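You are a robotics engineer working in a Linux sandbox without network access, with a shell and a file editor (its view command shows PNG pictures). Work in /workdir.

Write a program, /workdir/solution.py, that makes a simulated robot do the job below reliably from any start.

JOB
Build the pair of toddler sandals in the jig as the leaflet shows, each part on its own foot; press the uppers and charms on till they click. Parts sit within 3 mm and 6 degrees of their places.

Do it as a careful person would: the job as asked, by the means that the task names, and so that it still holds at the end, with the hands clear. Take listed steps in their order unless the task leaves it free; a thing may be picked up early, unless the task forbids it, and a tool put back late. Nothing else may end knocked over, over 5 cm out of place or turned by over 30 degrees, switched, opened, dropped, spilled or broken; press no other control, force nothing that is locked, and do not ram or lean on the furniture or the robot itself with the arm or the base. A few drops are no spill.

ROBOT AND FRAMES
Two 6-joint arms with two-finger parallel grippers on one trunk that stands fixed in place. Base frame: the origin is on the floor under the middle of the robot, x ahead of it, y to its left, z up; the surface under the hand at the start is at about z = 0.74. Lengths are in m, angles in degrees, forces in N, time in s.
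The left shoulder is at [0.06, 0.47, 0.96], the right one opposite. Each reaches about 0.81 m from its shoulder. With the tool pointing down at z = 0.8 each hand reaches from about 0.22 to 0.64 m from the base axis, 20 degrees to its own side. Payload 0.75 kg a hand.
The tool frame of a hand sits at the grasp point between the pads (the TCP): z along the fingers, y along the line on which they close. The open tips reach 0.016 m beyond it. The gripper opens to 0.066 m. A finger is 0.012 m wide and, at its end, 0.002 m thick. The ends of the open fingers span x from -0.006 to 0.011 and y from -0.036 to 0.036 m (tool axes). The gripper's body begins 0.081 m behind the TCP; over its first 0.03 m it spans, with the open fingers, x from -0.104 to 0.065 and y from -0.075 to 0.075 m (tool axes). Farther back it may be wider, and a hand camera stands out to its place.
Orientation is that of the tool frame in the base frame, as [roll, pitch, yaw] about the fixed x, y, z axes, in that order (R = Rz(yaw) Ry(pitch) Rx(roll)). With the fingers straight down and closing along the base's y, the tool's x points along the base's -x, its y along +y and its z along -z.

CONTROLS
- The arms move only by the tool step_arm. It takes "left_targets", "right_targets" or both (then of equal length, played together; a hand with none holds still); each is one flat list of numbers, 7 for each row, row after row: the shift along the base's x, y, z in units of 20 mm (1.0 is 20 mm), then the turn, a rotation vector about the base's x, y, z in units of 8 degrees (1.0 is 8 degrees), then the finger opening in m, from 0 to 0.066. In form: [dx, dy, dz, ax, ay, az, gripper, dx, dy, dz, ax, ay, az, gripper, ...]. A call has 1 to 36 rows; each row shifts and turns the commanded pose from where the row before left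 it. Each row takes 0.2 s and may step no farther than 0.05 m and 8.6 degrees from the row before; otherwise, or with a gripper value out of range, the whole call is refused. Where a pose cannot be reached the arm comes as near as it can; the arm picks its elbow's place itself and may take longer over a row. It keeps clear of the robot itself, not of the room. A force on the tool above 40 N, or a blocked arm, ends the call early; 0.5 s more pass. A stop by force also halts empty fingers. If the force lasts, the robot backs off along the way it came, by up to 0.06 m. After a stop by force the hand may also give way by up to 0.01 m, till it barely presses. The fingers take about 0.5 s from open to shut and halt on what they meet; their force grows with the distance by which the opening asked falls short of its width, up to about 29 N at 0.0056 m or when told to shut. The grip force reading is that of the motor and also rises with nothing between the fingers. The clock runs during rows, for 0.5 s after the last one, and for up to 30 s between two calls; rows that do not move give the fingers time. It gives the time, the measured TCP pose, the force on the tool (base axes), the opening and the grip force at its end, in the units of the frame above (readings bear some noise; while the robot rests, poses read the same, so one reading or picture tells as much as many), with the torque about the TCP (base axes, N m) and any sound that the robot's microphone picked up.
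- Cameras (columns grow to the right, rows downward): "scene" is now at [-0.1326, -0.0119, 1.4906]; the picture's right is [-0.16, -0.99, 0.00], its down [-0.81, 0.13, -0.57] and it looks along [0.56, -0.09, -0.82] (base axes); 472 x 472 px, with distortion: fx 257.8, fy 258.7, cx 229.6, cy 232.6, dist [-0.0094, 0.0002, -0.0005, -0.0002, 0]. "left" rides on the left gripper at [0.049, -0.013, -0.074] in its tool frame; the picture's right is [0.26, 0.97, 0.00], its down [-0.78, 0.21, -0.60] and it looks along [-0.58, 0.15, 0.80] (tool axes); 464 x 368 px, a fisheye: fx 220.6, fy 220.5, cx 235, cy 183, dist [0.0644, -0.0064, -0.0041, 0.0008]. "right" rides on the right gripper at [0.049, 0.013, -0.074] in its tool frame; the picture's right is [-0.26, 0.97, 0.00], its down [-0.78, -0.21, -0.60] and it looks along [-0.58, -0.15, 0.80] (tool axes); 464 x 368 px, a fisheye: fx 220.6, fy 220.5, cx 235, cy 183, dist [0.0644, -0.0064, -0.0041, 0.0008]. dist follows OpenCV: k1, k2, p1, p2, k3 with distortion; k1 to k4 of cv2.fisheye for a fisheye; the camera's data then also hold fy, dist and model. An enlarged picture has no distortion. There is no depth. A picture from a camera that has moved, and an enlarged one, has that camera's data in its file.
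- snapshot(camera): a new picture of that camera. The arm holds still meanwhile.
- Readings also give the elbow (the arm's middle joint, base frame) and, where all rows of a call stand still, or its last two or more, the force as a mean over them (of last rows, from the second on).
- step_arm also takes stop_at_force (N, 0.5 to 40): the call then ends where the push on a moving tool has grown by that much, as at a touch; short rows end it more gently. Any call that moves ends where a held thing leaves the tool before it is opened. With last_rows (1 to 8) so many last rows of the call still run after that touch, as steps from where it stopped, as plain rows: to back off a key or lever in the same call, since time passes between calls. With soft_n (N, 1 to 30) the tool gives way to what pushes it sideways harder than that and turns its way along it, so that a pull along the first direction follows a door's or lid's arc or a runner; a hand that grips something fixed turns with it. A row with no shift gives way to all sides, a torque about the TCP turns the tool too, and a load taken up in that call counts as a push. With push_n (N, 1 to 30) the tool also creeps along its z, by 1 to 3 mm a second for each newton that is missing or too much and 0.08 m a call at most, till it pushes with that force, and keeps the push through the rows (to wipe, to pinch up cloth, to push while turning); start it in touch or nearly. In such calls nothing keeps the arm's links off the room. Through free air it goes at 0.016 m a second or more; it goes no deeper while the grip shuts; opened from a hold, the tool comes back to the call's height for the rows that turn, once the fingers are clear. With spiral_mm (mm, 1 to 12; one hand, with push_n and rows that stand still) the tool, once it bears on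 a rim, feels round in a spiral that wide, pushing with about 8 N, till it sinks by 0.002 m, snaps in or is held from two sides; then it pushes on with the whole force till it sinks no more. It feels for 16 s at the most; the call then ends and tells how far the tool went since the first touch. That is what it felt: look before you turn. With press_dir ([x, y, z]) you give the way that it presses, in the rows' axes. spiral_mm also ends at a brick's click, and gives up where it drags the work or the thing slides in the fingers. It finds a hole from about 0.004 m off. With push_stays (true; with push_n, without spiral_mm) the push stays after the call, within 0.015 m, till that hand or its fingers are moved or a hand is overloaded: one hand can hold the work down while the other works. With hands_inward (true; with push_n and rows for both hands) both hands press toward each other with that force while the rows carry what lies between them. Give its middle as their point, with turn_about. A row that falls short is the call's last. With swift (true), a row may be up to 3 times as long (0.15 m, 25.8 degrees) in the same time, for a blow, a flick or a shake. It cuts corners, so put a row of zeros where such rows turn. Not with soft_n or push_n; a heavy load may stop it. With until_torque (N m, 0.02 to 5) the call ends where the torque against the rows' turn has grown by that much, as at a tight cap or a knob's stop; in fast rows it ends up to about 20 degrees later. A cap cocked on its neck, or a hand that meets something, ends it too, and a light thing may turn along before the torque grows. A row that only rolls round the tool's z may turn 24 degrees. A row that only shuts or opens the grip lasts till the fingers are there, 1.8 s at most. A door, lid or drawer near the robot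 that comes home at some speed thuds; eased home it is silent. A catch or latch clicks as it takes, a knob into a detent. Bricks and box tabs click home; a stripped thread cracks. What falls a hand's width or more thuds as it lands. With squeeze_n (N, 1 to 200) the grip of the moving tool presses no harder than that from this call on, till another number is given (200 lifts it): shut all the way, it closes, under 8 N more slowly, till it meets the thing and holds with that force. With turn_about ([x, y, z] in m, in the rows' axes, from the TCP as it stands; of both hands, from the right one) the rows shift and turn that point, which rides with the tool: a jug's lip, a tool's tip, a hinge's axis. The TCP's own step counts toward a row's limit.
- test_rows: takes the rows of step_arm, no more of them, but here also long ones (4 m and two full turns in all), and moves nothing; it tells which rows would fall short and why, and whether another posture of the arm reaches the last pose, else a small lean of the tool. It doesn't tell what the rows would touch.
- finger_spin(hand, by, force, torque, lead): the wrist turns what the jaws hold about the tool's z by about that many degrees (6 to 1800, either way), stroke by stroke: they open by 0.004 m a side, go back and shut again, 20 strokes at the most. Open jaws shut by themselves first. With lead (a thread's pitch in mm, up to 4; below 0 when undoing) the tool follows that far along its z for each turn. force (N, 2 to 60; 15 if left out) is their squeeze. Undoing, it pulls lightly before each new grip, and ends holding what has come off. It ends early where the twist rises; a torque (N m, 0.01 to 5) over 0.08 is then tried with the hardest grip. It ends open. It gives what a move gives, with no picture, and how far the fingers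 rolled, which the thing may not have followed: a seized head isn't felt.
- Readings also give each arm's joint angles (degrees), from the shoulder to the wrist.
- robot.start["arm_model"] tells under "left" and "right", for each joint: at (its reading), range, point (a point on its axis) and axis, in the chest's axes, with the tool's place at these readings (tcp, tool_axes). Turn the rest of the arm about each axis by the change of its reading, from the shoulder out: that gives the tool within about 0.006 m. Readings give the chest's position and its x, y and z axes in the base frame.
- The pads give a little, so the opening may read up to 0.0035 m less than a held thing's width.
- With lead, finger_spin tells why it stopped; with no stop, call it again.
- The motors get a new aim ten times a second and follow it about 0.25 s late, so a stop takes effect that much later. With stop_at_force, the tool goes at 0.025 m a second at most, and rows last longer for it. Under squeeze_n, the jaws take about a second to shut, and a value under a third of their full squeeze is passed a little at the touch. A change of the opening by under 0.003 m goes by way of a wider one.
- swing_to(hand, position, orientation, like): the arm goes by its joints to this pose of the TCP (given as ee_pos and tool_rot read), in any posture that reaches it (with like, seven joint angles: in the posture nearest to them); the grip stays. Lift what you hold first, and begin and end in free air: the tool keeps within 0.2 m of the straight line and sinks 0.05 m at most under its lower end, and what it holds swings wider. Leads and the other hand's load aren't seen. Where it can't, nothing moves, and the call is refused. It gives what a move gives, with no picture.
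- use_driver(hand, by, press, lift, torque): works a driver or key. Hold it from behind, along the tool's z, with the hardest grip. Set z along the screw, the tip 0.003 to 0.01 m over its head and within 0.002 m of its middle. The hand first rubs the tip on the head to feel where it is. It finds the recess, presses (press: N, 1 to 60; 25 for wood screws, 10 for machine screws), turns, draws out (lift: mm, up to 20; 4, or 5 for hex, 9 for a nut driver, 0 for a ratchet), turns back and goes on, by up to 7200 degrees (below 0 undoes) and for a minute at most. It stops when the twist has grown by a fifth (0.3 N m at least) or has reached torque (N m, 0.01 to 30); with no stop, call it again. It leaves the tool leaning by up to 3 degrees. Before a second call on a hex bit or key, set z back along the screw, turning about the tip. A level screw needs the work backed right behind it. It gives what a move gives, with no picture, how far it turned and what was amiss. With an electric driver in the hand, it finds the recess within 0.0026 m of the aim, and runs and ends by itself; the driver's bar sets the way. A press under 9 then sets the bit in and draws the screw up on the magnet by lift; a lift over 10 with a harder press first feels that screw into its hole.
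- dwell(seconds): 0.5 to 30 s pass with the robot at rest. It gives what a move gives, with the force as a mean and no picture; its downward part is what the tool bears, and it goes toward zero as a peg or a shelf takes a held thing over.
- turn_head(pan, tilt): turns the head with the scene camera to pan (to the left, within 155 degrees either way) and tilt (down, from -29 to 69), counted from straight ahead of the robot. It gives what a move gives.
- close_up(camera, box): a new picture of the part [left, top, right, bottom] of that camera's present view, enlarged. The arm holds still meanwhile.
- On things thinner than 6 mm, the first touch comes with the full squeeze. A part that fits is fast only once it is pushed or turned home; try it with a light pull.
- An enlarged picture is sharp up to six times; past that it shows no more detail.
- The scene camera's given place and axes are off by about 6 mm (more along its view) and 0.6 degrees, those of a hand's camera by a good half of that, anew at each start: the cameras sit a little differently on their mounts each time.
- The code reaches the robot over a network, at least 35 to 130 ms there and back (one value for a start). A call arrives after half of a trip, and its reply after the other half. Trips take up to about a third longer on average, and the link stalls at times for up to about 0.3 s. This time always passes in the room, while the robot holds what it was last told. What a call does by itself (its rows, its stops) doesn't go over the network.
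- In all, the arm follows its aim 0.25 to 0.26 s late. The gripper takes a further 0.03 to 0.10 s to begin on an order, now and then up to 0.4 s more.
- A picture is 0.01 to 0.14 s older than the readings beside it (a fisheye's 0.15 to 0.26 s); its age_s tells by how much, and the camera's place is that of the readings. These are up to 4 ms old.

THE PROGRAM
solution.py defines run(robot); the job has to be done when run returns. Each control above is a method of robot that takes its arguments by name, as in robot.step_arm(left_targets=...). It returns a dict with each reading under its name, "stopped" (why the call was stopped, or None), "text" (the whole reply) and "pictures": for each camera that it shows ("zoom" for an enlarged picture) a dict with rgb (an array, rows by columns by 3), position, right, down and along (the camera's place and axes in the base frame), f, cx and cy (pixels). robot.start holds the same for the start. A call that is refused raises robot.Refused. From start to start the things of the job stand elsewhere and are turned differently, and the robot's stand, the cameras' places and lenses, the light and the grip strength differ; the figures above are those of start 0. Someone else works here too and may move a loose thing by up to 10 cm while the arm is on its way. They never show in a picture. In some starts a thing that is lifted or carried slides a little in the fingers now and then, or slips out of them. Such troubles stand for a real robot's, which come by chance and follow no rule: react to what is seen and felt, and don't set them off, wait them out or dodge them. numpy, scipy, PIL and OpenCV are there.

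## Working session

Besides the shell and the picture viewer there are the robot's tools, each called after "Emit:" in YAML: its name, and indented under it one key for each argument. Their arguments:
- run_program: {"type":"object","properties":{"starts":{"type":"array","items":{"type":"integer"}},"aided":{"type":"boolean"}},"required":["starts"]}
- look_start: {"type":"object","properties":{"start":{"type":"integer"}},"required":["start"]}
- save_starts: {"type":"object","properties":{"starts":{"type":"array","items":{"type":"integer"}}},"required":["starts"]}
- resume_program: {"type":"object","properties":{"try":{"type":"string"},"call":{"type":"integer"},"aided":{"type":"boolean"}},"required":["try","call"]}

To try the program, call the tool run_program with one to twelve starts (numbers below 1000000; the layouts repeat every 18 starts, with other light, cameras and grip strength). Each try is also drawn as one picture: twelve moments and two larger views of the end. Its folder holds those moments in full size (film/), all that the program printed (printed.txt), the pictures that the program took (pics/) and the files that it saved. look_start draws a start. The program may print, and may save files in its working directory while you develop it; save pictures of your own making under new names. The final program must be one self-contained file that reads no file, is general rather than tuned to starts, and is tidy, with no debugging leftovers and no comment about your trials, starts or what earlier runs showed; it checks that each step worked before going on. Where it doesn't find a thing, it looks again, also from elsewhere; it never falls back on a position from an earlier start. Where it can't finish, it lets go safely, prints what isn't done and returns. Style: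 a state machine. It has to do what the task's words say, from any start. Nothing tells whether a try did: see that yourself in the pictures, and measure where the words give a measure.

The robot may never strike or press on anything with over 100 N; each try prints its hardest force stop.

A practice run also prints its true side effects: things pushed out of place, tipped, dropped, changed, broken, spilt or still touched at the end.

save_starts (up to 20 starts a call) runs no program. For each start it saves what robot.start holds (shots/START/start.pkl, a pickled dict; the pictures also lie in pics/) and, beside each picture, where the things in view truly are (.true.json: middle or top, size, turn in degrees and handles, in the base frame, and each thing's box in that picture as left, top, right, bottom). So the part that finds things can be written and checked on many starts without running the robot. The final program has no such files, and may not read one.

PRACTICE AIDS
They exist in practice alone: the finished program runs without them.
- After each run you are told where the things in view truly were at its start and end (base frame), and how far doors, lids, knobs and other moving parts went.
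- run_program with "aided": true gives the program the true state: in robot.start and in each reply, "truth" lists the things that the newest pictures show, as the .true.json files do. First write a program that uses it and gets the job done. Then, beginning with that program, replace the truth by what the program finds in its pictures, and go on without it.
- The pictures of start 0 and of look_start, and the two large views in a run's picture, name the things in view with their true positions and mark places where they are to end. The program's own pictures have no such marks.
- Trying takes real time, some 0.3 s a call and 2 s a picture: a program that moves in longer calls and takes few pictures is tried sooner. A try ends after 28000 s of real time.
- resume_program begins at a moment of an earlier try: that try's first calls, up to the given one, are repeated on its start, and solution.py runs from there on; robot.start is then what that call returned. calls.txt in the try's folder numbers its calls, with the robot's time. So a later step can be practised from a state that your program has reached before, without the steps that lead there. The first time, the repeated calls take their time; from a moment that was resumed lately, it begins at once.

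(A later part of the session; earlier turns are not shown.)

```bash
cd /workdir; cat src/90_job.py
```

```text
# ---------------------------------------------------------------- the job

# how far above the pose at which it is let go a part meets the pins, pegs, stud or rim that it has to pass
MOUTH = {'outsole': 0.009, 'midsole': 0.0228, 'footbed': 0.0148, **dict.fromkeys(UPPERS, 0.0068),
         **dict.fromkeys(CHARMS, 0.005), **dict.fromkeys(CUSHIONS, 0.0026)}
MOST_TRIES, MOST_MISHAPS = 24, 20


def hold_doubt(part, hold):
    """How far a picture may correct the pose of a part between the fingers. A small one hardly shows its depth and tilt."""
    if part.small:
        return np.diag(spread(2, 0.1, 0.1, 3 if part.kind in CUSHIONS else 15) ** 2)
    axes = block_diag(hold[:3, :3].T, hold[:3, :3].T)
    return axes @ np.diag(np.r_[3 * MM, 0.7 * MM, 2 * MM, np.radians([1.5, 3, 2 if part.kind in SOLES else 6])] ** 2) @ axes.T


def parking(arm):
    return pose((0.26, 0.62 * arm.side, 1.05), turn('y', 180))


class Job:
    """The state machine. Each state is a method that returns the next one, or None at the end."""

    def __init__(self, robot):
        self.robot, self.bench, self.ear = robot, Bench(robot), Ear()
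        self.arms = [Arm(robot, hand, self.ear) for hand in SIDES]
        self.part = self.leg = self.arm = None
        self.spots = []  # where a lost part is still to be looked for
        self.nudge = None  # the move that a cushion still has to make
        self.taken_at = None  # the tool's pose where it took the part up
        self.pressed_again = []
        self.mishaps, self.unsure = 0, False

    def run(self):
        state = self.prepare
        while state:
            try:
                state = state()
            except (Mishap, self.robot.Refused, ValueError) as mishap:
                print('stopped:', mishap)
                isinstance(mishap, ValueError) and traceback.print_exc(file=sys.stdout)  #LOG
                if isinstance(mishap, OutOfReach) and self.leg:
                    self.part.shunned.append((self.leg.arm, self.leg.grasp))
                self.mishaps += 1
                state = self.recover if self.mishaps < MOST_MISHAPS else self.give_up if self.mishaps < MOST_MISHAPS + 3 else None
        undone = [p.name for p in self.bench.parts if p.state != 'placed']
        if self.unsure:
            undone.append('a part that popped may not have clicked again')
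        print('not done: ' + ', '.join(undone) if undone else 'both sandals are built')

    # -- seeing

    def look(self, arm, focus=None, close=False):
        """Places the hand among the things round it by a picture, and finds how it holds its load.

        Gives the closest picture that it took, and the hand's pose."""
        view = arm.snapshot()
        expected = eye, _, doubt = arm.expect()
        parts = [p for p in self.bench.known() if p is self.bench.jig or np.linalg.norm(p.middle() - eye[:3, 3]) < 0.2 + p.mesh.radius]
        bodies = {p: Body(p.mesh, p.T, p.doubt(p is focus)) for p in parts}
        if arm.held:
            bodies[arm.held] = Body(arm.held.mesh, arm.hold, arm.hold_doubt, carried=True)
        subject = arm.held or focus
        scene = [*bodies.values(), arm.fingers()]
        sigma = np.sqrt(np.diag(doubt))
        blur = 220 * (sigma[:3].max() / 0.15 + sigma[3:].max())
        if blur > 3.5:
            eye = aim(view, eye, [Body(b.mesh, b.T, carried=b.carried, mute=b.carried) for b in scene], int(min(3 * blur, 70)))
        eye, covariance = fit([view], eye, doubt, scene, (14, 9, 6, 4, 2.5) if blur > 3.5 else (7, 4, 2.5))
        pictures = [view]
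        if subject in bodies:
            body = bodies[subject]
            if close or subject.small:
                middle = apply(eye, body.middle()) if body.carried else body.middle()
                pictures.append(arm.zoom(view, eye, middle, min(subject.mesh.radius + 0.016, 0.07)))
            others = [Body(b.mesh, b.T, carried=b.carried, mute=True) for b in scene if b is not body]
            searched = True
            if body.carried and body.support < 0.55:
                refind_held(pictures, eye, body, others)
            elif subject.state == 'loose' and subject.kind not in SOLES and (not subject.examined or body.support < 0.55):
                subject = self.examine(pictures[-1], eye, subject, bodies, others)
            else:
                searched = False
            if searched or len(pictures) > 1:
                eye, covariance = fit(pictures, eye, doubt, scene, (10, 7, 4, 2.5))
            carrier = eye if body.carried else np.eye(4)
            if subject.kind in CUSHIONS and subject.state != 'placed' and tilt_of(carrier @ body.T) < 8:
                traced, share = trace_cushion(pictures[-1], eye, subject.kind, carrier @ body.T, arm.fingers())
                if share > 0.35:
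                    body.T = inverse(carrier) @ traced
        self.log_look(arm, pictures, expected, eye, bodies, subject, blur)  #LOG
        if subject not in bodies or bodies[subject].carried or bodies[subject].support > 0.4:
            arm.learn(expected, eye, covariance)
        for part, body in bodies.items():
            part.support = body.support
            if body.support > 0.4 and body.carried:
                arm.hold = body.T
            elif body.support > 0.4:
                part.T = body.T
        return pictures[-1], eye

    def examine(self, picture, eye, part, bodies, others):
        """Tells afresh from close by how a part lies and which foot it is for; gives the part that it turns out to be."""
        body = bodies[part]
        twins = [part] + [p for p in self.bench.known() if p.kind == part.kind and p.shape != part.shape and not (p.examined or part.fallen)]
        terrain = Terrain(self.bench, without=part) if part.fallen else None
        found = {p: identify(picture, eye, *p.shape, body.middle(), 0.012, others, terrain) for p in twins}
        best = max(twins, key=lambda p: found[p].score + 0.03 * (p is part) if found[p] else 0)
        self.log('examine', part.name, {p.name: b and (round(b.score, 2), b.askew, round(tilt_of(b.T))) for p, b in found.items()}, found[best] and self.off(inverse(part.T) @ found[best].T))  #LOG
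        if found[best] is None or found[best].support < 0.4:
            return part
        if best is not part:
            part.T = best.T
            bodies.pop(best, None)
            bodies[best] = bodies.pop(part)
        T = found[best].T
        if best.fallen and best.kind in CHARMS and (face_down(picture, eye, T) if tilt_of(T) < 45 else T[:3, 2] @ best.T[:3, 2] < 0):
            T = T @ pose(UP * THICK * MM, turn('y', 180))  # its outline doesn't tell its face from its back
        best.T, best.askew, best.examined = T, found[best].askew, True
        body.__init__(best.mesh, best.T, best.doubt(True))
        return best

    # -- moving

    def travel(self, arm, T):
        """Takes a hand through free air, in an arc that clears what stands on the table; gently where it carries a part."""
        terrain = Terrain(self.bench)
        hand = np.r_[HAND_BODY, fingers_at(arm.opening)[::5]]
        if arm.held:
            hand = np.r_[hand, apply(arm.hold, arm.held.mesh.cloud(4 * MM)[0])]
        start, end = arm.q, arm.joints_for(T)
        if not leeway(end) > 0.7:
            raise OutOfReach('a pose is out of reach')
        n = int(max(np.abs(end - start) / ((5, 5, 5, 10, 10, 12) if arm.held else (9, 9, 9, 16, 16, 18)))) + 3
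        shares = np.linspace(0, 1, n + 1)
        shares = (shares + (1 - np.cos(np.pi * shares)) / 2) / 2
        direct = start + shares[:, None] * (end - start)
        tools = np.array([tool_at(arm.side, q) for q in direct])
        offset = (1 - shares)[:, None] * (arm.tool() - tools[0])[:3, 3] + shares[:, None] * (T - tools[-1])[:3, 3]
        best, room = direct, -np.inf
        for back, rise in [(0, 0), (0, 0.02), (0, 0.05), (0.04, 0.02), (0.04, 0.06), (0, 0.1), (0.09, 0.04), (0.09, 0.1), (0.15, 0.1)]:
            arc = tools.copy()
            arc[:, :3, 3] += np.sqrt(np.abs(np.sin(np.pi * shares)))[:, None] * (-back, 0, rise)
            path = joints_at(arm.side, arc)
            if ((path > LOWEST - 4) & (path < HIGHEST + 2.5)).all():
                clear = terrain.headroom(hand @ arc[:, :3, :3].transpose(0, 2, 1) + (arc[:, :3, 3] + offset)[:, None], 12)
                if clear[1:-1].min() > room:
                    best, room = path, clear[1:-1].min()
                if room > min(clear[0], clear[-1], 0.03) - 0.002:
                    break
        if room < 0.02:  #LOG
            self.log('travel', arm.hand, n, 'room', round(room, 3), back, rise)  #LOG
        arm.lag = np.zeros(6)
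        arm.follow([*best[1:], end], swift=True)
        distance, angle = gap(arm.tool(), T)
        if distance > 0.025 or angle > 3:
            raise Mishap('the hand has not got where it was sent')

    def park(self, arm):
        if not arm.parked:
            self.arm = arm
            arm.opening = WIDEST
            self.travel(arm, parking(arm))
            arm.parked = True

    def use(self, arm):
        for other in self.arms:
            if other is not arm:
                self.park(other)
        self.arm, arm.parked = arm, False

    def reach(self, plan, opening):
        """Brings a hand over a planned touch; tells whether there is one."""
        if plan:
            arm, tool, _ = plan
            self.use(arm)
            arm.opening = opening
            self.travel(arm, above(tool, HOVER))
        return bool(plan)

    def peek(self, point):
        """Brings a hand's camera over a point; tells whether one can get there."""
        spots = [(np.r_[point[:2], TABLE + 0.055] - (back, 0, 0), 40 * back) for back in (0, 0.04, 0.08)]
        return self.reach(plan_touch(self.bench, self.arms, spots), WIDEST)

    # -- keeping track

    def target(self):
        """The tool's pose at which the part in the hand is where this leg ends."""
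        goal = self.leg.goal
        if self.leg.final:
            goal = min(self.bench.seats(self.part), key=lambda T: gap(T, self.leg.goal)[1])
        return goal @ inverse(self.arm.hold)

    def height(self):
        """How far the hand is above the end of this leg."""
        return self.arm.over(self.target())

    def held_as_planned(self):
        if self.arm.width < 0.5 * self.leg.grasp.width:
            raise Mishap('the hand is empty')
        distance, angle = gap(self.leg.grasp.T, inverse(self.arm.hold))
        return distance < 0.004 and angle < 7 and self.arm.reaches(self.target())

    def gone_in(self):
        mouth = MOUTH[self.part.kind]
        return self.ear.clicked or self.height() < mouth - min(0.003, 0.6 * mouth)

    def all_fast(self):
        """Tells whether the part in the hand has clicked, and nothing has come undone."""
        return self.ear.clicked and self.ear.holding > len(self.bench.fastened())

    def come_undone(self):
        """After a pop that no snap has made good: the next fastened part to press again, the nearest first."""
        fastened = self.bench.fastened()
        if self.ear.holding < len(fastened):
            suspects = [p for p in fastened if p not in self.pressed_again]
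            if suspects:
                near = (self.pressed_again or [self.part])[0].last_seen
                self.pressed_again.append(min(suspects, key=lambda p: np.linalg.norm((p.T[:3, 3] - near)[:2]) + 0.01 * p.small))
                return self.pressed_again[-1]
            self.unsure = True
        self.ear.holding, self.pressed_again = len(fastened), []
        return None

    def unhand(self):
        """Notes that the part has left the hand where this leg ends."""
        part, arm = self.part, self.arm
        T = self.target() @ arm.hold
        part.T, part.state = (self.bench.seat_near(part, T), 'placed') if self.leg.final else (T, 'loose')
        part.fallen = part.askew = not self.leg.final and (part.askew or not self.leg.upright())
        part.examined, part.last_seen, arm.held = not part.fallen, part.T[:3, 3], None

    # -- states: getting ready

    def prepare(self):
        for arm in self.arms:
            self.arm = arm
            arm.swing(pose((0.33, 0.40 * arm.side, 0.93), turn('y', 180)))
            arm.calibrate()
            arm.opening = WIDEST
            arm.swing(parking(arm))
            arm.parked = True
        return self.survey

    def survey(self):
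        views = (0, 52), (0, 42), (15, 58), (-15, 58)
        return self.orient if any(self.bench.survey(pan, tilt) for pan, tilt in views) else None

    def orient(self):
        """Each hand looks at the jig, to learn how far its readings are off."""
        for arm in self.arms:
            self.use(arm)
            x, y = self.bench.jig.T[:2, 3]
            for height, heading in ((0.16, -25), (0.11, -60)):
                R = turn('z', 180 + heading * arm.side) @ turn('y', 200)
                self.travel(arm, pose((x - 0.05, y * 0.5 + 0.1 * arm.side, TABLE + height), R))
                self.look(arm)
        return self.choose

    def choose(self):
        """Takes up the leaflet's next step and plans the first leg of its part's way."""
        self.part = part = self.come_undone() or next((p for p in self.bench.parts if p.state != 'placed'), None)
        if part is None or part.state == 'loose' and part.tries >= MOST_TRIES:
            return self.finish
        part.tries += 1
        if part.T is None or self.bench.blocked:
            return self.search
        part.last_seen = part.middle()
        if tilt_of(part.T) > (8 if part.small else 30):
            self.leg = plan_righting(self.bench, self.arms, part)
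        else:
            self.leg = Route(self.bench, self.arms, part).first_leg()
        self.log('CHOOSE', part.name, self.leg and self.leg.route)  #LOG
        if self.leg is None:
            return self.drag if part.state == 'loose' and part.kind not in UPPERS else self.lose
        return self.approach

    # -- states: finding a part again

    def lose(self):
        """The part isn't where or as it was thought to be. When that happens again, it may have fallen."""
        part = self.part
        if part.state == 'placed':
            return self.choose
        part.misses += 1
        part.T, part.fallen = None, part.fallen or part.misses > 1
        return self.search

    def search(self):
        bench, part = self.bench, self.part
        for arm in self.arms:
            self.park(arm)
        tiles = bench.tiles()
        bench.refresh(tiles)
        self.log('SEARCH missing', [p.name for p in self.bench.parts if p.T is None])  #LOG
        if part is None or part.T is not None:
            return self.choose
        self.spots = [point for tile, _ in tiles for point in bench.traces(tile, bench.eye, part)]
        self.spots += [part.last_seen] * (part.last_seen is not None)
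        if part.misses > 2 or not self.spots:
            self.spots += [np.array([x, y, TABLE]) for y in np.linspace(-0.5, 0.5, 6) for x in (0.32, 0.55)]
        part.misses += 1
< truncated lines 306-329 >
...             return self.choose
        return self.scout

    def found_in_hole(self, picture, eye, point):
        """Tells whether the lost cushion has fallen into its own hole, or into that of its twin, whose place it then takes."""
        part = self.part
        for twin in self.bench.parts:
            seat = self.bench.seat(twin) if twin.kind == part.kind and twin.state == 'loose' else None
            if seat is not None and np.linalg.norm((point - seat[:3, 3])[:2]) < 0.04 and overlap(picture, eye, part.kind, seat)[0] > 0.6:
                part.T, part.fallen = twin.T, twin.fallen
                twin.T, twin.state, twin.last_seen, self.part = seat, 'placed', seat[:3, 3], twin
                return True
        return False

    def drag(self):
        """Draws a flat part that no grasp reaches nearer, under the fingertips."""
        part, plan = self.part, plan_drag(self.bench, self.arms, self.part)
        planned = part.T
        if self.reach(plan, TOUCHING):
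            arm, tool, pull = plan
            self.look(arm, part)
            if part.support > 0.4 and gap(planned, part.T)[0] < 0.008:
                self.stroke(part.T @ inverse(planned) @ tool, pull, 5)
                arm.rise(HOVER)
        part.T = None
        return self.search

    def stroke(self, tool, move, force):
        """Sets the fingertips on something at a pose, and makes a move (in the room's axes) while they bear on it."""
        arm = self.arm
        arm.settle(above(tool, 0.008), 1.2 * MM)
        arm.lower(tool, 0.005)
        arm.press(force)
        self.log('stroke', arm.force, (arm.tool() - tool)[:3, 3] / MM)  #LOG
        start = arm.tool()
        arm.rub([blend(start, move @ start, min(share, 1)) for share in np.linspace(0, 1.2, 19)[1:]], force)
        self.log('stroked', arm.force, (arm.tool() - tool)[:3, 3] / MM, yaw_of(arm.tool() @ inverse(start)), yaw_of(move))  #LOG

    # -- states: picking up

    def approach(self):
        part, leg = self.part, self.leg
        self.use(leg.arm)
        arm, planned = self.arm, part.T
        arm.opening = leg.wide
        self.travel(arm, above(part.T @ leg.grasp.T, HOVER))
        self.look(arm, part)
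        distance, angle = gap(planned, part.T)
        if distance > 0.008 or angle > 8:
            return self.choose
        return self.grasp if part.support > 0.4 else self.lose

    def grasp(self):
        part, leg, arm = self.part, self.leg, self.arm
        height, planned = 0.022 if part.kind in UPPERS else 0.012, part.T
        arm.line(above(part.T @ leg.grasp.T, height))
        self.look(arm, part)
        distance, angle = gap(planned, part.T)
        if part.support < 0.4 or distance > 0.008 or angle > 20:
            arm.rise(HOVER - height)
            return self.lose if part.support < 0.4 else self.choose
        tool = part.T @ leg.grasp.T
        if arm.miss(above(tool, height)) > 1.2 * MM:
            arm.settle(above(tool, height), 1.2 * MM)
        arm.settle(tool, 1.2 * MM, height_counts=1.4 if part.kind in CUSHIONS else 0.5)
        self.log('at grasp', self.off(inverse(tool) @ arm.tool()), arm.force)  #LOG
        arm.hold, self.taken_at = inverse(arm.tool()) @ part.T, arm.tool()
        if not leg.upright():
            part.shunned.append((arm, leg.grasp))
        arm.grip(0)
        self.log('gripped', arm.width, round(leg.grasp.width, 4), arm.reply[arm.hand + '_grasp_force'])  #LOG
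        if abs(arm.width - leg.grasp.width) > min(0.004, 0.75 * leg.grasp.width):
            arm.grip(leg.wide)
            arm.rise(HOVER)
            return self.lose
        self.ear.clicked = part.state == 'placed'
        arm.held, part.state, arm.hold_doubt = part, 'held', hold_doubt(part, arm.hold)
        if self.ear.clicked:
            return self.press
        arm.rise(HOVER)
        return self.carry

    # -- states: putting down

    def carry(self):
        arm = self.arm
        self.travel(arm, above(self.target(), HOVER))
        self.look(arm)
        if not self.held_as_planned():
            return self.replan
        return self.align if self.leg.final else self.set_down

    def replan(self):
        """The part has shifted in the fingers or doesn't go home: plans its way anew, or lays it down as it can."""
        part, arm = self.part, self.arm
        part.tries += 1
        if self.leg.failures > 1 or part.tries > 7:
            part.shunned.append((arm, self.leg.grasp))
        grasp, leg = Grasp(inverse(arm.hold), arm.width), None
        if part.tries < MOST_TRIES and self.leg.upright():
            leg = Route(self.bench, self.arms, part, (arm, grasp)).first_leg()
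        if leg is None and part.tries < MOST_TRIES + 4:
            terrain = Terrain(self.bench)
            leg = lay_down(terrain, arm, part, grasp, open_spots(self.bench, terrain, part), np.inf)
        self.log('REPLAN', leg and leg.route)  #LOG
        self.leg = leg or self.leg
        return self.carry if leg else self.put_back

    def set_down(self):
        """Lowers the part onto the table. Where something is in the way, it is taken elsewhere."""
        arm, target = self.arm, self.target()
        arm.line(above(target, 0.008))
        if self.height() < 0.018:
            arm.line(target, step=0.004)
            if self.height() > 0.003:
                arm.press(5)
        self.log('set down', (arm.tool() - target)[:3, 3] / MM, arm.force)  #LOG
        if self.height() < 0.006:
            return self.release
        self.bench.blocked.append(apply(self.leg.goal, self.part.mesh.middle))
        arm.rise(HOVER)
        return self.replan

    def put_back(self):
        """Lowers a part for which there is no way on to where it was taken up, and lets go."""
        arm, part = self.arm, self.part
        self.travel(arm, above(self.taken_at, HOVER))
        room = Terrain(self.bench).headroom(apply(arm.tool() @ arm.hold, part.mesh.vertices), 1)
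        arm.lower(above(arm.tool(), -min(room, HOVER)), 0.01)
        arm.grip(arm.width + 0.01)
        part.state, part.fallen, part.T, part.last_seen, arm.held = 'loose', True, None, arm.tool()[:3, 3], None
        arm.rise(HOVER)
        return self.search

    def align(self):
        arm, mouth = self.arm, MOUTH[self.part.kind]
        arm.line(above(self.target(), mouth + 0.004))
        self.look(arm, close=True)
        if not self.held_as_planned():
            arm.rise(HOVER)
            return self.replan
        arm.settle(above(self.target(), mouth + 0.002), 0.7 * MM)
        return self.insert

    def insert(self):
        """Lowers the part past what it has to pass, and feels for the way where it doesn't go in."""
        arm, kind = self.arm, self.part.kind
        mouth = MOUTH[kind]
        for radius in (0, 2 * MM, 3.2 * MM):
            target = self.target()
            if kind in CUSHIONS and not radius:  # its hole is too shallow to tell by feel that it missed
                arm.line(above(target, mouth - MM), step=0.003)
                continue
            if radius:
                arm.wiggle(target, radius, 3.5, until=None if kind in CUSHIONS else self.gone_in)
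                self.log('wiggled', (arm.tool() - above(target, mouth))[:3, 3] / MM, arm.force, self.ear.clicked)  #LOG
                if self.gone_in() and kind not in CUSHIONS:
                    found = shifted(target, 0.6 * (arm.tool() - target)[:3, 3] * (1, 1, 0))
                    arm.hold = inverse(found) @ target @ arm.hold
            if not self.ear.clicked:
                arm.line(above(self.target(), max(mouth - 0.006, -0.002)), step=0.003)
                self.log('probed', (arm.tool() - above(target, mouth))[:3, 3] / MM, arm.force, self.ear.clicked)  #LOG
            if self.gone_in():
                return self.press if kind in CLICKING else self.lay
        return self.back_off

    def lay(self):
        """Takes a sole or a cushion the rest of the way down."""
        arm, target = self.arm, self.target()
        arm.lower(target, 0.009)
        self.log('lowered', (arm.tool() - target)[:3, 3] / MM, arm.force)  #LOG
        if self.part.kind in CUSHIONS:
            return self.square
        arm.press(6)
        if self.height() > 0.002:
            arm.wiggle(target, 1.5 * MM, 6, until=lambda: self.height() < 0.0015)
        self.log('press 6', (arm.tool() - target)[:3, 3] / MM, arm.force)  #LOG
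        if self.height() > 0.007:
            return self.back_off
        arm.press(2)
        return self.release

    def square(self):
        """Turns back a cushion that the hole's wall has turned between the fingers."""
        arm = self.arm
        self.look(arm)
        self.log('SQUARE', yaw_of(self.target() @ inverse(arm.tool())), (arm.tool() - self.target())[:3, 3] / MM)  #LOG
        if abs(yaw_of(self.target() @ inverse(arm.tool()))) > 2:
            arm.line(self.target(), step=0.004)
            self.log('squared', yaw_of(self.target() @ inverse(arm.tool())), (arm.tool() - self.target())[:3, 3] / MM, arm.force)  #LOG
        return self.release

    def press(self):
        """Presses an upper or a charm on, harder and harder, till it clicks."""
        arm, target = self.arm, self.target()
        for force in (5, 10, 16, 22):
            if force == 16 and not self.ear.clicked:
                arm.wiggle(target, 1.5 * MM, 7, until=lambda: self.ear.clicked)
            if not self.all_fast():
                arm.press(force)
                self.log('press', force, (arm.tool() - target)[:3, 3] / MM, arm.force, arm.width, self.ear.clicked, self.ear.holding)  #LOG
        if not self.ear.clicked:
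            return self.back_off
        # an upper that has popped under its charm clicks again when the opening fingers come down on it
        arm.press(12 if self.part.kind in CHARMS and not self.all_fast() else 4)
        return self.release

    def back_off(self):
        """The part doesn't go home: lifts it off for a new look, and the second time for another hold."""
        arm, leg = self.arm, self.leg
        self.part.tries += 1
        leg.failures += 1
        self.log('BACK OFF', leg.failures)  #LOG
        arm.line(above(self.target(), HOVER), step=0.008)
        return self.carry if leg.failures < 2 else self.replan

    def release(self):
        self.unhand()
        self.arm.grip(self.leg.ajar)
        self.arm.rise(HOVER)
        return self.inspect

    # -- states: checking

    def inspect(self):
        """Looks at the part that was let go. One that isn't home counts as loose again."""
        part = self.part
        if self.arm.parked and not self.peek(part.middle()):
            part.state = 'loose'
            return self.lose
        seat = part.T
        picture, eye = self.look(self.arm, part, close=True)
        off = inverse(seat) @ part.T
        self.log('INSPECT', part.name, part.state, self.off(off), round(part.support, 2), self.ear.clicked, self.ear.holding)  #LOG
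        if part.state == 'loose':
            return self.choose if part.support > 0.4 else self.lose
        if part.kind in CUSHIONS:
            seat = self.bench.seat_near(part, seat)
            hole, rim, side = overlap(picture, eye, part.kind, seat)
            traced, share = trace_sunk(picture, eye, part.kind, seat, self.arm.fingers())
            yaw = wrap(yaw_of(inverse(seat) @ traced), 180)
            caught = rim > 0.05 or share < 0.3 or gap(seat, traced)[0] > 1.8 * MM
            self.log('overlap', round(hole, 2), round(rim, 2), side, 'yaw', round(yaw, 1), round(share, 2), gap(seat, traced)[0] / MM, self.vs_truth(part, seat))  #LOG
            home, off = hole > 0.3, np.eye(4)
            if home and (caught or abs(yaw) > 4.5) and part.faults < 12:
                twist_back = seat @ flat(0, 0, 0, np.clip(-1.5 * yaw, -40, 40)) @ inverse(seat)
                twisting = abs(yaw) > 4.5 and (not caught or part.faults % 2)  # one that is wedged askew looks much like one that has caught
                part.T, self.nudge = seat, twist_back if twisting else pose(-0.003 * side)
                return self.tamp
        elif part.kind in SOLES:
            shift = apply(off, part.mesh.vertices) - part.mesh.vertices
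            home = part.support > 0.5 and max(shift[:, 2].max(), np.linalg.norm(shift[:, :2].mean(0))) < (3.5 + 0.5 * part.faults) * MM
        else:
            home = self.ear.clicked
        if home:
            part.T, part.fallen, part.askew = seat @ flat(*off[:2, 3], 0, yaw_of(off)), False, False
            return self.choose
        part.faults += 1
        part.state, part.fallen, part.T, self.spots = 'loose', True, None, [part.last_seen]
        return self.scout

    def tamp(self):
        """Rubs a cushion that has caught on the rim into its hole, or turns one that lies askew in it."""
        part = self.part
        part.faults += 1
        twisting = bool(yaw_of(self.nudge))
        opening = TWISTING[part.kind] if twisting else TOUCHING
        top = apply(inverse(self.nudge) @ part.T, UP * THICK * MM)
        plan = plan_touch(self.bench, self.arms, [(top, 0)], lambda arm: [self.nudge], 0, opening)
        if self.reach(plan, opening):
            arm, tool, _ = plan
            self.look(arm)
            self.stroke(tool, self.nudge, 15 if twisting else 5)
            if not twisting:
                arm.wiggle(self.nudge @ tool, 2.5 * MM, 5)
            arm.rise(HOVER)
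            self.peek(part.middle())
        return self.inspect

    # -- states: endings

    def recover(self):
        """After a stop: rises, gives the arm a known command again and finds out what became of the part."""
        arm, part = self.arm, self.part
        if self.bench.jig.T is None:
            return self.prepare
        stop, placed = arm.tool(), bool(arm.held) and self.ear.clicked
        if placed:  # lifting it would pull the sandal out of the jig
            self.unhand()
            arm.grip(self.leg.ajar)
        with suppress(OutOfReach):
            arm.send([above(arm.command, height) for height in np.linspace(0.01, HOVER, 6)])
        if arm.held and arm.width < 0.5 * self.leg.grasp.width:
            placed = self.leg.final and np.linalg.norm((stop - self.target())[:2, 3]) < 0.015
            self.unhand()
            if not placed:
                part.state, part.fallen, part.T, part.last_seen = 'loose', True, None, stop[:3, 3]
        arm.parked = False
        if arm.held:  # it stays over the table with its load
            arm.swing(tool_at(arm.side, arm.command_for(arm.q, 0)))
            self.bench.blocked.append(apply(self.leg.goal, part.mesh.middle))
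            return self.replan
        self.park(arm)
        arm.swing(parking(arm))
        return self.inspect if placed else self.search

    def give_up(self):
        if self.arm.held:
            self.put_back()
        return self.finish

    def finish(self):
        for arm in self.arms:
            self.park(arm)
        return None


def run(robot):
    Job(robot).run()
```

```bash
cd /workdir; sed -n 300,335p src/90_job.py; cat src/80_plan.py
```

```text
            return self.choose
        self.spots = [point for tile, _ in tiles for point in bench.traces(tile, bench.eye, part)]
        self.spots += [part.last_seen] * (part.last_seen is not None)
        if part.misses > 2 or not self.spots:
            self.spots += [np.array([x, y, TABLE]) for y in np.linspace(-0.5, 0.5, 6) for x in (0.32, 0.55)]
        part.misses += 1
        return self.scout

    def scout(self):
        """Looks from close by for a part that may have fallen over, or onto something."""
        bench, part = self.bench, self.part
        if not self.spots:
            return self.choose
        self.log('SCOUT', part.name, self.spots[0], len(self.spots))  #LOG
        if not self.peek(self.spots.pop(0)):
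            return self.scout
        arm, radius = self.arm, part.mesh.radius
        view, eye = self.look(arm)
        for point in bench.traces(view, eye, part):
            picture = view if part.kind in SOLES else arm.zoom(view, eye, point, 1.7 * radius + 0.015)
            if part.kind in CUSHIONS and part.faults < 12 and self.found_in_hole(picture, eye, point):
                return self.inspect if self.peek(self.part.middle()) else self.choose
            others = bench.screens(point, 2 * radius + 0.04) + [arm.fingers()]
            body = identify(picture, eye, *part.shape, point, 0.01 + 0.7 * radius, others, Terrain(bench))
            self.log_scout(picture, eye, point, body)  #LOG
            twins = [p.middle() for p in bench.known() if p.kind == part.kind]
            if (body and body.score > max(0.55, 0.7 - 0.05 * part.misses)
                    and all(np.linalg.norm(body.middle() - twin) > 0.4 * radius for twin in twins)):
                part.T, part.askew, part.fallen, part.examined = body.T, body.askew, True, False
                return self.choose
        return self.scout

    def found_in_hole(self, picture, eye, point):
        """Tells whether the lost cushion has fallen into its own hole, or into that of its twin, whose place it then takes."""
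        part = self.part
        for twin in self.bench.parts:


# ---------------------------------------------------------------- room for the hand

def box_points(x, y, z, spacing):
    """Points (m) on the faces of a box given in mm."""
    grid = np.stack(np.meshgrid(*[np.linspace(a, b, int((b - a) / spacing) + 2) for a, b in (x, y, z)], indexing='ij'), -1)
    outer = np.ones(grid.shape[:3], bool)
    outer[1:-1, 1:-1, 1:-1] = False
    return grid[outer] * MM


# the gripper's rail, camera, bracket and wrist in the tool's axes
HAND_BODY = np.concatenate([box_points((-24, 22), (-75, 75), (-111, -80), 10), box_points((20, 66), (-32, 32), (-100, -60), 10),
                            box_points((-104, -24), (-30, 30), (-150, -106), 10), box_points((-35, 35), (-35, 35), (-235, -111), 20)])


def finger_points():
    """Points on the edges of one shut finger, closest at its tip."""
    sections = finger_sections(0)[0]
    back = np.r_[0:14:1.5, 14:40:2.5, 40:97:5]
    rings = np.array([[np.interp(back, sections[0, 0, 2] - sections[:, 0, 2], sections[:, k, i]) for i in range(3)] for k in range(4)])
    return np.concatenate([subdivide(corners, 6) for corners in rings.transpose(2, 0, 1)]) * MM


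FINGER = finger_points()


def fingers_at(opening):
    one = FINGER + (0, opening / 2, 0)
    return np.r_[one, one * (1, -1, 1)]


class Terrain:
    """The height of everything round the table, in cells of a millimetre, also grown by some margins."""

    CORNER, CELLS = np.array([-0.1, -1.0]), (1200, 2000)
    MARGINS = (1, 2, 3, 5)

    def __init__(self, bench, without=None):
        height = np.full(self.CELLS, TABLE, np.float32)
        for part in bench.known():
            if part is not without:
                points = apply(part.T, part.mesh.cloud(0.7 * MM)[0])
                np.maximum.at(height, self.cells(points), points[:, 2])
        for outline, top in bench.furniture():
            cv2.fillConvexPoly(height, np.array(self.cells(outline)[::-1], np.int32).T.copy(), top)
        self.height = {r: cv2.dilate(height, cv2.getStructuringElement(cv2.MORPH_ELLIPSE, (2 * r + 1,) * 2)) for r in self.MARGINS}
        self.height[12] = cv2.dilate(height, np.ones((21, 21), np.uint8))

    def cells(self, points):
        index = np.clip(((points[..., :2] - self.CORNER) / MM).astype(int), 0, np.subtract(self.CELLS, 1))
        return index[..., 0], index[..., 1]

    def under(self, points, margin=1):
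        return self.height[margin][self.cells(points)]

    def headroom(self, points, margin):
        return (points[..., 2] - self.under(points, margin)).min(-1)

    def finger_room(self, tool, opening):
        """The margin (mm) that the fingers keep at a pose and on their way straight down to it."""
        points = apply(tool, fingers_at(opening))
        return max([0] + [r for r in self.MARGINS if self.headroom(points, r) > 0.3 * MM])

    def body_room(self, side, tool):
        """How far the gripper's body and the forearm stay above things."""
        q = joints_at(side, tool)
        elbow = SHOULDER * (1, side, 1) + UPPER_ARM * (turn('z', -side * q[0]) @ turn('y', q[1] + CRANK))[:, 2]
        axis = np.linspace(tool[:3, 3] - HAND * tool[:3, 2], elbow, 12)[:-3]
        forearm = (axis[:, None] + ring(oval((0, 0), 0.04, n=8), -0.035)).reshape(-1, 3)
        return self.headroom(np.r_[apply(tool, HAND_BODY), forearm], 12)


# ---------------------------------------------------------------- grasps

LEANS = (-30, -15, 0, 12, 22, 30, 36, 42)  # of the tool about its closing line; above zero the camera gets overhead
LOWEST = np.array([-168, -90, 27, -150, 14, -170])
HIGHEST = np.array([168, 67, 150, 150, 118, 170])


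def pinch(middle, angle, lean, tip):
    """The tool's pose with its fingertips either side of a point, closing in some direction, their ends at a height."""
    R = turn('z', angle - 90) @ turn('y', 180 + lean)
    points = FINGER @ R.T
    points = points[points[:, 2] < points[:, 2].min() + 0.004]
    touch = points.mean(0) - R[:, 1] * (points.mean(0) @ R[:, 1])
    return pose((middle[0] - touch[0], middle[1] - touch[1], tip - points[:, 2].min()), R)


class Grasp:
    """The tool's pose in a part's axes, and the part's width between the fingers."""

    def __init__(self, T, width, cost=0.0):
        self.T, self.width, self.cost = T, width, cost

    def fouls(self, mesh):
        """Tells whether the fingers would meet the part anywhere but near their tips."""
        x, y, z = (apply(inverse(self.T), mesh.cloud(1.5 * MM)[0]) / MM).T
        sections = np.reshape(S['finger'], (-1, 5))[::-1]
        back, front, inner, outer = (np.interp(z, sections[:, 0], column) for column in sections.T[1:])
        out = np.abs(y) - self.width / MM / 2
        return ((z < 16.5) & (x > back - 1) & (x < front + 1) & (out > inner + 0.8 - np.clip(4 - z, 0, 15) / 10) & (out < outer + 6)).any()


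def span(points, through, angle, low, high):
    """The middle and the width of what two fingertips meet of some points along a line, between two heights."""
    R = turn('z', angle)[:2, :2]
    along, aside = ((points[:, :2] - through) @ R).T
    along = along[(np.abs(aside) < 0.005) & (points[:, 2] > low) & (points[:, 2] < high)]
    if not len(along):
        return through, 0.0
    return through + R[:, 0] * (along.max() + along.min()) / 2, along.max() - along.min()


def grip_lines(kind):
    """Lines along which the fingers may close: a point (mm), a direction, the tips' height (mm) and a cost."""
    if kind in SOLES:  # a sole tends to slide in the grip towards its waist
        return [(-2, -27, 2, 1.5, 0), (-2, -23, 2, 1.5, 0.5), (-2, -19, 2, 1.5, 1.5), (-2, -37, 2, 1.5, 1.5), (-2, -58, 0, 1.5, 4)]
    if kind in CUSHIONS:  # near its long axis an oval tends to turn in the grip
        return [(0, 0, angle, 3.8, 0.6 * abs(np.sin(np.radians(angle)))) for angle in range(0, 180, 15)]
    if kind in UPPERS:
        return [{'toe cap': (0, -3.6, 3, 2, 0), 'heel cup': (0, -2, 0, 6, 0), 'strap': (0, 0, -4, 2, 0)}[kind]]
    # a charm lies stillest between the fingers where it is narrowest
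    mesh = mesh_for(kind, 'L')
    middle = mesh.middle[:2] * (kind == 'heart')
    angles = np.arange(0, 180, 6)
    widths = np.array([span(mesh.cloud(0.7 * MM)[0], middle, angle, 0, 1)[1] for angle in angles])
    return [(*(middle / MM), angle, 1.5, 1.5 * (width - widths.min()) / MM) for angle, width in zip(angles, widths)]


@lru_cache(maxsize=None)
def grasps_for(kind, foot):
    """An upper may also be taken with one finger higher than the other, which gives the arm more reach."""
    mesh, mirror = mesh_for(kind, foot), 1 if foot == 'L' else -1
    grasps, leans = [], (22, 28, 34) if kind in CUSHIONS else LEANS
    for roll in (0, -9, 9) if kind in UPPERS else (0,):
        rolled = pose(R=turn('y', roll))
        points = apply(rolled, mesh.cloud(0.7 * MM)[0])
        for x, y, angle, tip, cost in grip_lines(kind):
            tip = (tip + 0.5 * abs(roll)) * MM
            middle, width = span(points, np.array([x * mirror, y]) * MM, angle * mirror, tip, tip + 6 * MM)
            grasps += [Grasp(inverse(rolled) @ pinch(middle, angle * mirror + about, lean, tip), width,
                             cost + 0.8 * abs(roll) + ((lean - 26) / 22) ** 2) for about in (0, 180) for lean in leans]
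    return [grasp for grasp in grasps if grasp.width < WIDEST - 0.004 and not grasp.fouls(mesh)]


def strain(side, tools):
    """The cost of the arm's posture at some poses and just above them; infinite where it can't get there."""
    cost = 0
    for rise in (0, HOVER):
        raised = tools.copy()
        raised[..., 2, 3] += rise
        q = joints_at(side, raised)
        room = np.minimum(q - LOWEST, HIGHEST - q)
        cost = cost + np.where((room > 0).all(-1), (np.clip(1 - room / (15, 15, 25, 60, 20, 15), 0, 1) ** 2).sum(-1), np.inf)
    return cost


class Leg:
    """One carrying of a part: by which arm, in which grasp, with which openings and to where."""

    def __init__(self, arm, grasp, wide, ajar, goal, final):
        self.arm, self.grasp, self.wide, self.ajar, self.goal, self.final = arm, grasp, wide, ajar, goal, final
        self.failures = 0

    def upright(self):
        return tilt_of(self.goal) < 1


def clearance_cost(terrain, arm, tool, width, slack):
    """The cost of a tight fit of the hand at a pose, and the best opening there."""
    body = terrain.body_room(arm.side, tool)
    if not (body > 0.006 and arm.reaches(tool)):
        return np.inf, 0
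    options = [(min(terrain.finger_room(tool, opening), (opening - width) / 2 / MM + slack), opening)
               for opening in np.minimum(width + np.array([5, 7, 10]) * MM, WIDEST)]
    room, opening = max(options)
    return (np.inf if room < 1 else 10 / room ** 2) + max(0, 1 - body / 0.025) * 2, opening


def resting_places(bench, terrain, part):
    """Poses on free table at which a part can be set down on its way."""
    grid = np.mgrid[0.25:0.62:0.015, -0.54:0.55:0.015].reshape(2, -1).T
    for point in bench.blocked:
        grid = grid[np.linalg.norm(grid - point[:2], axis=1) > 0.07]
    hull = cv2.convexHull(np.float32(part.mesh.vertices[:, :2]))[:, 0]
    outline = ring(cv2.approxPolyDP(hull, 0.001, True)[:, 0], 0) - part.mesh.middle * (1, 1, 0)
    outline = np.concatenate([subdivide(outline, 3) * k for k in (1, 0.6, 0.2)]) + UP * (TABLE + 0.001)
    places = []
    for yaw in np.arange(0, KINDS[part.kind][1], 20 if part.mesh.radius > 0.03 else 45):
        R = turn('z', yaw)
        points = outline @ R.T + ring(grid, 0)[:, None]
        free = grid[(terrain.headroom(points, 12) > 0) & (depth_inside(bench.table, points[..., :2]).min(1) > 0.02)]
        _, first = np.unique(np.round(free / np.where(np.abs(free[:, 1:]) < 0.25, 0.04, 0.1)), axis=0, return_index=True)
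        places += [lying(part.mesh, xy, R) for xy in free[first]]
    return np.array(places).reshape(-1, 4, 4)


class Route:
    """The cheapest way to bring a part to one of some poses, with rests on the table where one grasp won't do.

    Holds are pairs of an arm and a grasp. Room for the hand is checked only where a cheap route needs it."""

    REST = 6

    def __init__(self, bench, arms, part, held=None):
        """`held` is the hold in which the part is already, if it is in a hand."""
        self.bench, self.part = bench, part
        self.holds = [(arm, grasp) for arm in arms for grasp in grasps_for(*part.shape)] + [held] * bool(held)
        self.terrain = Terrain(bench, without=part)
        self.places = np.concatenate([[part.T], bench.seats(part)])
        self.ends = len(self.places)
        self.cost, self.openings, self.screened = self.price(self.places), {}, set()
        for shunned_arm, shunned_grasp in part.shunned:
            self.cost[[arm is shunned_arm and gap(grasp.T, shunned_grasp.T)[1] < 20 for arm, grasp in self.holds], 1:] += 9
        if held:
            self.cost[:-1, 0], self.cost[-1, 0] = np.inf, 0
            self.openings[len(self.holds) - 1, 0] = WIDEST

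    def price(self, places):
        tools = np.array([grasp.T for _, grasp in self.holds])[:, None]
        sides = np.array([arm.side for arm, _ in self.holds])
        cost = np.zeros((len(tools), len(places)), np.float32)
        for chunk in np.array_split(np.arange(len(tools)), 1 + cost.size // 50000):
            for side in np.unique(sides[chunk]):
                rows = chunk[sides[chunk] == side]
                cost[rows] = strain(side, places @ tools[rows])
        return cost + np.float32([[grasp.cost / 2 + 0.5] for _, grasp in self.holds])

    def check(self, hold, place):
        arm, grasp = self.holds[hold]
        if hold not in self.screened and place >= self.ends:
            self.screened.add(hold)
            points = apply(grasp.T, HAND_BODY[::7]) @ self.places[self.ends:, :3, :3].transpose(0, 2, 1) + self.places[self.ends:, None, :3, 3]
            self.cost[hold, self.ends:][self.terrain.headroom(points, 12) < 0.006] = np.inf
        extra, self.openings[hold, place] = clearance_cost(self.terrain, arm, self.places[place] @ grasp.T, grasp.width,
                                                           2 if 0 < place < self.ends else 0)
        self.cost[hold, place] += extra - 0.5

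    def cheapest(self, most_rests):
        """The cost of the best route as far as it is known, and its steps as pairs of a hold and a place."""
        cost, ends = self.cost, self.ends
        to_go, onward = [cost[:, 1:ends].min(1)], []
        for _ in range(most_rests):
            onward.append(cost[:, ends:] + to_go[-1][:, None])
            to_go.append((cost[:, ends:] + onward[-1].min(0)).min(1) + self.REST)
        totals = np.array(to_go) + cost[:, 0]
        rests, hold = np.unravel_index(totals.argmin(), totals.shape)
        steps = [(hold, 0)]
        for ahead in onward[:rests][::-1]:
            place = (cost[hold, ends:] + ahead.min(0)).argmin()
            steps += [(hold, ends + place), (ahead[:, place].argmin(), ends + place)]
            hold = steps[-1][0]
        return totals.min(), steps + [(hold, 1 + cost[hold, 1:ends].argmin())]

    def settle(self, most_rests):
        for attempt in range(400):
            total, steps = self.cheapest(most_rests)
            if not np.isfinite(total):
                break
            for step in steps:
                if step not in self.openings:
                    self.check(*step)
            checked = sum(self.cost[step] for step in steps) + self.REST * (len(steps) // 2 - 1)
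            if checked < total + 0.02 * attempt + 0.01:
                return checked, steps
        return np.inf, None

    def first_leg(self):
        for step in zip(*np.nonzero(np.isfinite(self.cost))):
            if step[1] == 0 and step not in self.openings:
                self.check(*step)
        best = self.settle(0)
        if best[0] > self.REST + 2:
            rests = resting_places(self.bench, self.terrain, self.part)
            self.places, self.cost = np.concatenate([self.places, rests]), np.c_[self.cost, self.price(rests)]
            for most_rests in (1, 2) if len(rests) else ():
                if best[0] > self.REST * most_rests + 2:
                    best = min(best, self.settle(most_rests), key=lambda route: route[0])
        steps = best[1]
        if steps is None:
            return None
        (hold, _), (_, place) = steps[:2]
        leg = Leg(*self.holds[hold], self.openings[steps[0]], self.openings[steps[1]], self.places[place], place < self.ends)
        leg.total, leg.route = best[0], [(self.holds[h][0].hand, round(np.degrees(np.arcsin(self.holds[h][1].T[2, 0]))), round(float(self.cost[h, p]), 1), np.round(self.places[p][:2, 3], 2).tolist(), round(self.holds[h][1].width / MM)) for h, p in steps]  #LOG
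        return leg


# ---------------------------------------------------------------- righting what has fallen or slid

SWINGS = (-42, -36, -30, -15, 0, 15, 30, 36, 42)  # the leans between which a hand turns a part


def lies_in(part, grasp, most_tilt):
    """The ways in which a hand that closes level can lay a part so that it ends under some tilt, each with a cost; the best first."""
    lies = [turn('y', 180 + lean) @ grasp.T[:3, :3].T for lean in SWINGS]
    ends = [tumble(*part.shape, R) for R in lies]
    return sorted(((tilt / 10 + fall / 0.002 + tilt_of(R) / 50, R) for R, (tilt, fall) in zip(lies, ends) if tilt < most_tilt),
                  key=lambda lie: lie[0])


def closing_lines(part):
    """The middle, direction, width and cost of lines along which the fingers can take a fallen part from outside."""
    cloud, mirror = part.mesh.cloud(0.7 * MM)[0], 1 if part.shape[1] == 'L' else -1
    for x, y, angle, tip, cost in grip_lines(part.kind)[::3 if part.small else 1]:
        middle, width = span(cloud, np.array([x * mirror, y]) * MM, angle * mirror, tip * MM, (tip + 6) * MM)
        yield apply(part.T, np.r_[middle, (tip + 3) * MM]), part.T[:3, :3] @ turn('z', angle * mirror)[:, 0], width, cost / 2
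    points = apply(part.T, cloud)
    height = (points[:, 2].min() + points[:, 2].max()) / 2
    for angle in range(0, 180, 10):
        middle, width = span(points, part.middle()[:2], angle, height - 4 * MM, height + 4 * MM)
        if width > max(5 * MM, 0.8 * span(points, part.middle()[:2], angle, 0, np.inf)[1]):
            yield np.r_[middle, height], turn('z', angle)[:, 0], width, 1 + width / 0.006


def grasp_round(part, middle, direction, lean):
    """The grasp along a closing line, clear of the floor and centred on all that gets between the pads."""
    points = apply(part.T, part.mesh.cloud(MM)[0])
    ahead = np.cross(direction, UP) / np.linalg.norm(direction[:2])
    tool = pose(middle, np.c_[ahead, direction, np.cross(ahead, direction)]) @ pinch((0, 0), 90, lean, -4 * MM)
    tool = above(tool, max(0, points[:, 2].min() + 1.5 * MM - apply(tool, fingers_at(min(2 * part.mesh.radius, WIDEST)))[:, 2].min()))
    x, y, z = apply(inverse(tool), points).T
    y = y[(x > -0.005) & (x < 0.01) & (z > 0) & (z < 0.015)]
    return Grasp(inverse(part.T) @ tool @ pose((0, (y.max() + y.min()) / 2, 0)), np.ptp(y)) if len(y) else None


def plan_righting(bench, arms, part):
    """A leg that lays a fallen part on free table, turned as near upright as the hand can lean."""
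    terrain, most_tilt, options = Terrain(bench, without=part), max(tilt_of(part.T) - 35, 20), []
    for (middle, direction, width, cost), sign, lean in product(closing_lines(part), (1, -1), SWINGS):
        grasp = abs(direction[2]) < 0.6 and grasp_round(part, middle, sign * direction, lean)
        lies = grasp and width - 0.003 < grasp.width < WIDEST - 0.003 and lies_in(part, grasp, most_tilt)
        if lies:
            tried = sum(gap(grasp.T, other.T)[1] < 20 for _, other in part.shunned)
            options.append((cost + lies[0][0] + abs(lean) / 40 + 2 * abs(direction[2]) + 2 * tried, grasp))
    spots = None
    for (_, grasp), arm in product(sorted(options, key=lambda option: option[0]), arms):
        if np.isfinite(strain(arm.side, part.T @ grasp.T)) and not grasp.fouls(part.mesh):
            cost, wide = clearance_cost(terrain, arm, part.T @ grasp.T, grasp.width, 0)
            if np.isfinite(cost):
                spots = open_spots(bench, terrain, part) if spots is None else spots
                leg = lay_down(terrain, arm, part, grasp, spots, most_tilt)
                if leg:
                    leg.wide = wide
                    return leg
    return None


def open_spots(bench, terrain, part):
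    """Points on free table, each with a cost that is lower where a part has more room to tumble."""
    spots = np.unique(np.round(resting_places(bench, terrain, part)[:, :2] @ np.r_[part.mesh.middle, 1], 3), axis=0)
    round_it = ring(oval((0, 0), part.mesh.radius + 0.02, n=24), TABLE + MM) + ring(spots, 0)[:, None]
    cramped = (terrain.under(round_it, 12) > TABLE + MM) | (depth_inside(bench.table, round_it[..., :2]) < 0.04)
    return list(zip(spots, 4 * cramped.mean(1)))


def lay_down(terrain, arm, part, grasp, spots, most_tilt):
    """A leg that ends with a part on one of some spots, as near upright as its grasp allows."""
    ajar, outline = min(grasp.width + 0.02, WIDEST), part.mesh.cloud(4 * MM)[0]
    for _, R in lies_in(part, grasp, most_tilt) if spots else ():
        origin = lying(part.mesh, (0, 0), R)
        origin = above(origin, max(0, TABLE + MM - apply(origin @ grasp.T, fingers_at(ajar))[:, 2].min()))
        goals = np.array([flat(*xy, 0, yaw) @ origin for xy, _ in spots for yaw in range(0, 360, 30)])
        cost = strain(arm.side, goals @ grasp.T) + np.repeat([cramped for _, cramped in spots], 12)
        for goal in goals[np.argsort(cost)[:min(60, np.isfinite(cost).sum())]]:
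            tool = goal @ grasp.T
            if (terrain.headroom(apply(goal, outline), 12) > -MM and terrain.finger_room(tool, ajar) > 2
                    and terrain.body_room(arm.side, tool) > 0.008 and arm.reaches(tool)):
                leg = Leg(arm, grasp, WIDEST, ajar, goal, False)
                leg.route = ['righting', arm.hand, round(tilt_of(part.T)), round(tilt_of(goal)), goal[:2, 3], round(float(grasp.width), 4)]  #LOG
                return leg
    return None


# ---------------------------------------------------------------- touches

TOUCHING = 0.01  # the opening at which the fingertips touch a thing
TWISTING = {'ball cushion': 0.016, 'heel cushion': 0.012}  # and that at which they turn a cushion in its hole


def plan_touch(bench, arms, spots, moves=lambda arm: [np.eye(4)], best_lean=26, opening=TOUCHING):
    """An arm, a pose of its fingertips on one of some spots, and one of the moves that it may make from there.

    `spots` are pairs of a point and a cost; `moves` gives them for an arm, and the one that leads most to it is best."""
    terrain, options, first = Terrain(bench), [], spots[0][0]
    poses = [(pinch(spot, angle, lean, spot[2]), cost + ((lean - best_lean) / 30) ** 2)
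             for spot, cost in spots for angle in range(0, 360, 20) for lean in LEANS]
    tools, costs = map(np.array, zip(*poses))
    for arm in arms:
        inward = (SHOULDER * (1, arm.side, 1) - first) * (1, 1, 0)
        for move in moves(arm):
            gain = (apply(move, first) - first) @ inward / np.linalg.norm(inward)
            cost = costs + strain(arm.side, tools) + strain(arm.side, move @ tools) - 40 * gain
            options += [(c, arm, tool, move) for c, tool in zip(cost, tools) if np.isfinite(c)]
    for _, arm, tool, move in sorted(options, key=lambda option: option[0]):
        way = [blend(tool, move @ tool, share) for share in (0, 0.3, 0.6, 1)]
        if (terrain.headroom(apply(tool, fingers_at(opening)), 3) > -MM
                and all(terrain.body_room(arm.side, T) > 0.008 and arm.reaches(T) for T in way)):
            return arm, tool, move
    return None


def plan_drag(bench, arms, part):
    """A touch that draws a flat part over free table towards an arm."""
    others = Terrain(bench, without=part)
    outline = apply(part.T, part.mesh.cloud(8 * MM)[0]) * (1, 1, 0) + UP * (TABLE + MM)

    def pulls(arm):
        inward = (SHOULDER * (1, arm.side, 1) - part.middle()) * (1, 1, 0)
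        for veer, length in product(range(-60, 61, 20), (0.04, 0.07, 0.1)):
            pull = turn('z', veer) @ inward * length / np.linalg.norm(inward)
            swept = np.concatenate([outline + share * pull for share in (0.3, 0.6, 1)])
            if others.headroom(swept, 12) > 0 and depth_inside(bench.table, swept[:, :2]).min() > 0.01:
                yield pose(pull)

    along = (6, 62, -10, -30, -72) if part.kind in SOLES else (0,)
    return plan_touch(bench, arms, [(apply(part.T, np.array([0, y, THICK]) * MM), abs(y) / 60) for y in along], pulls)
```

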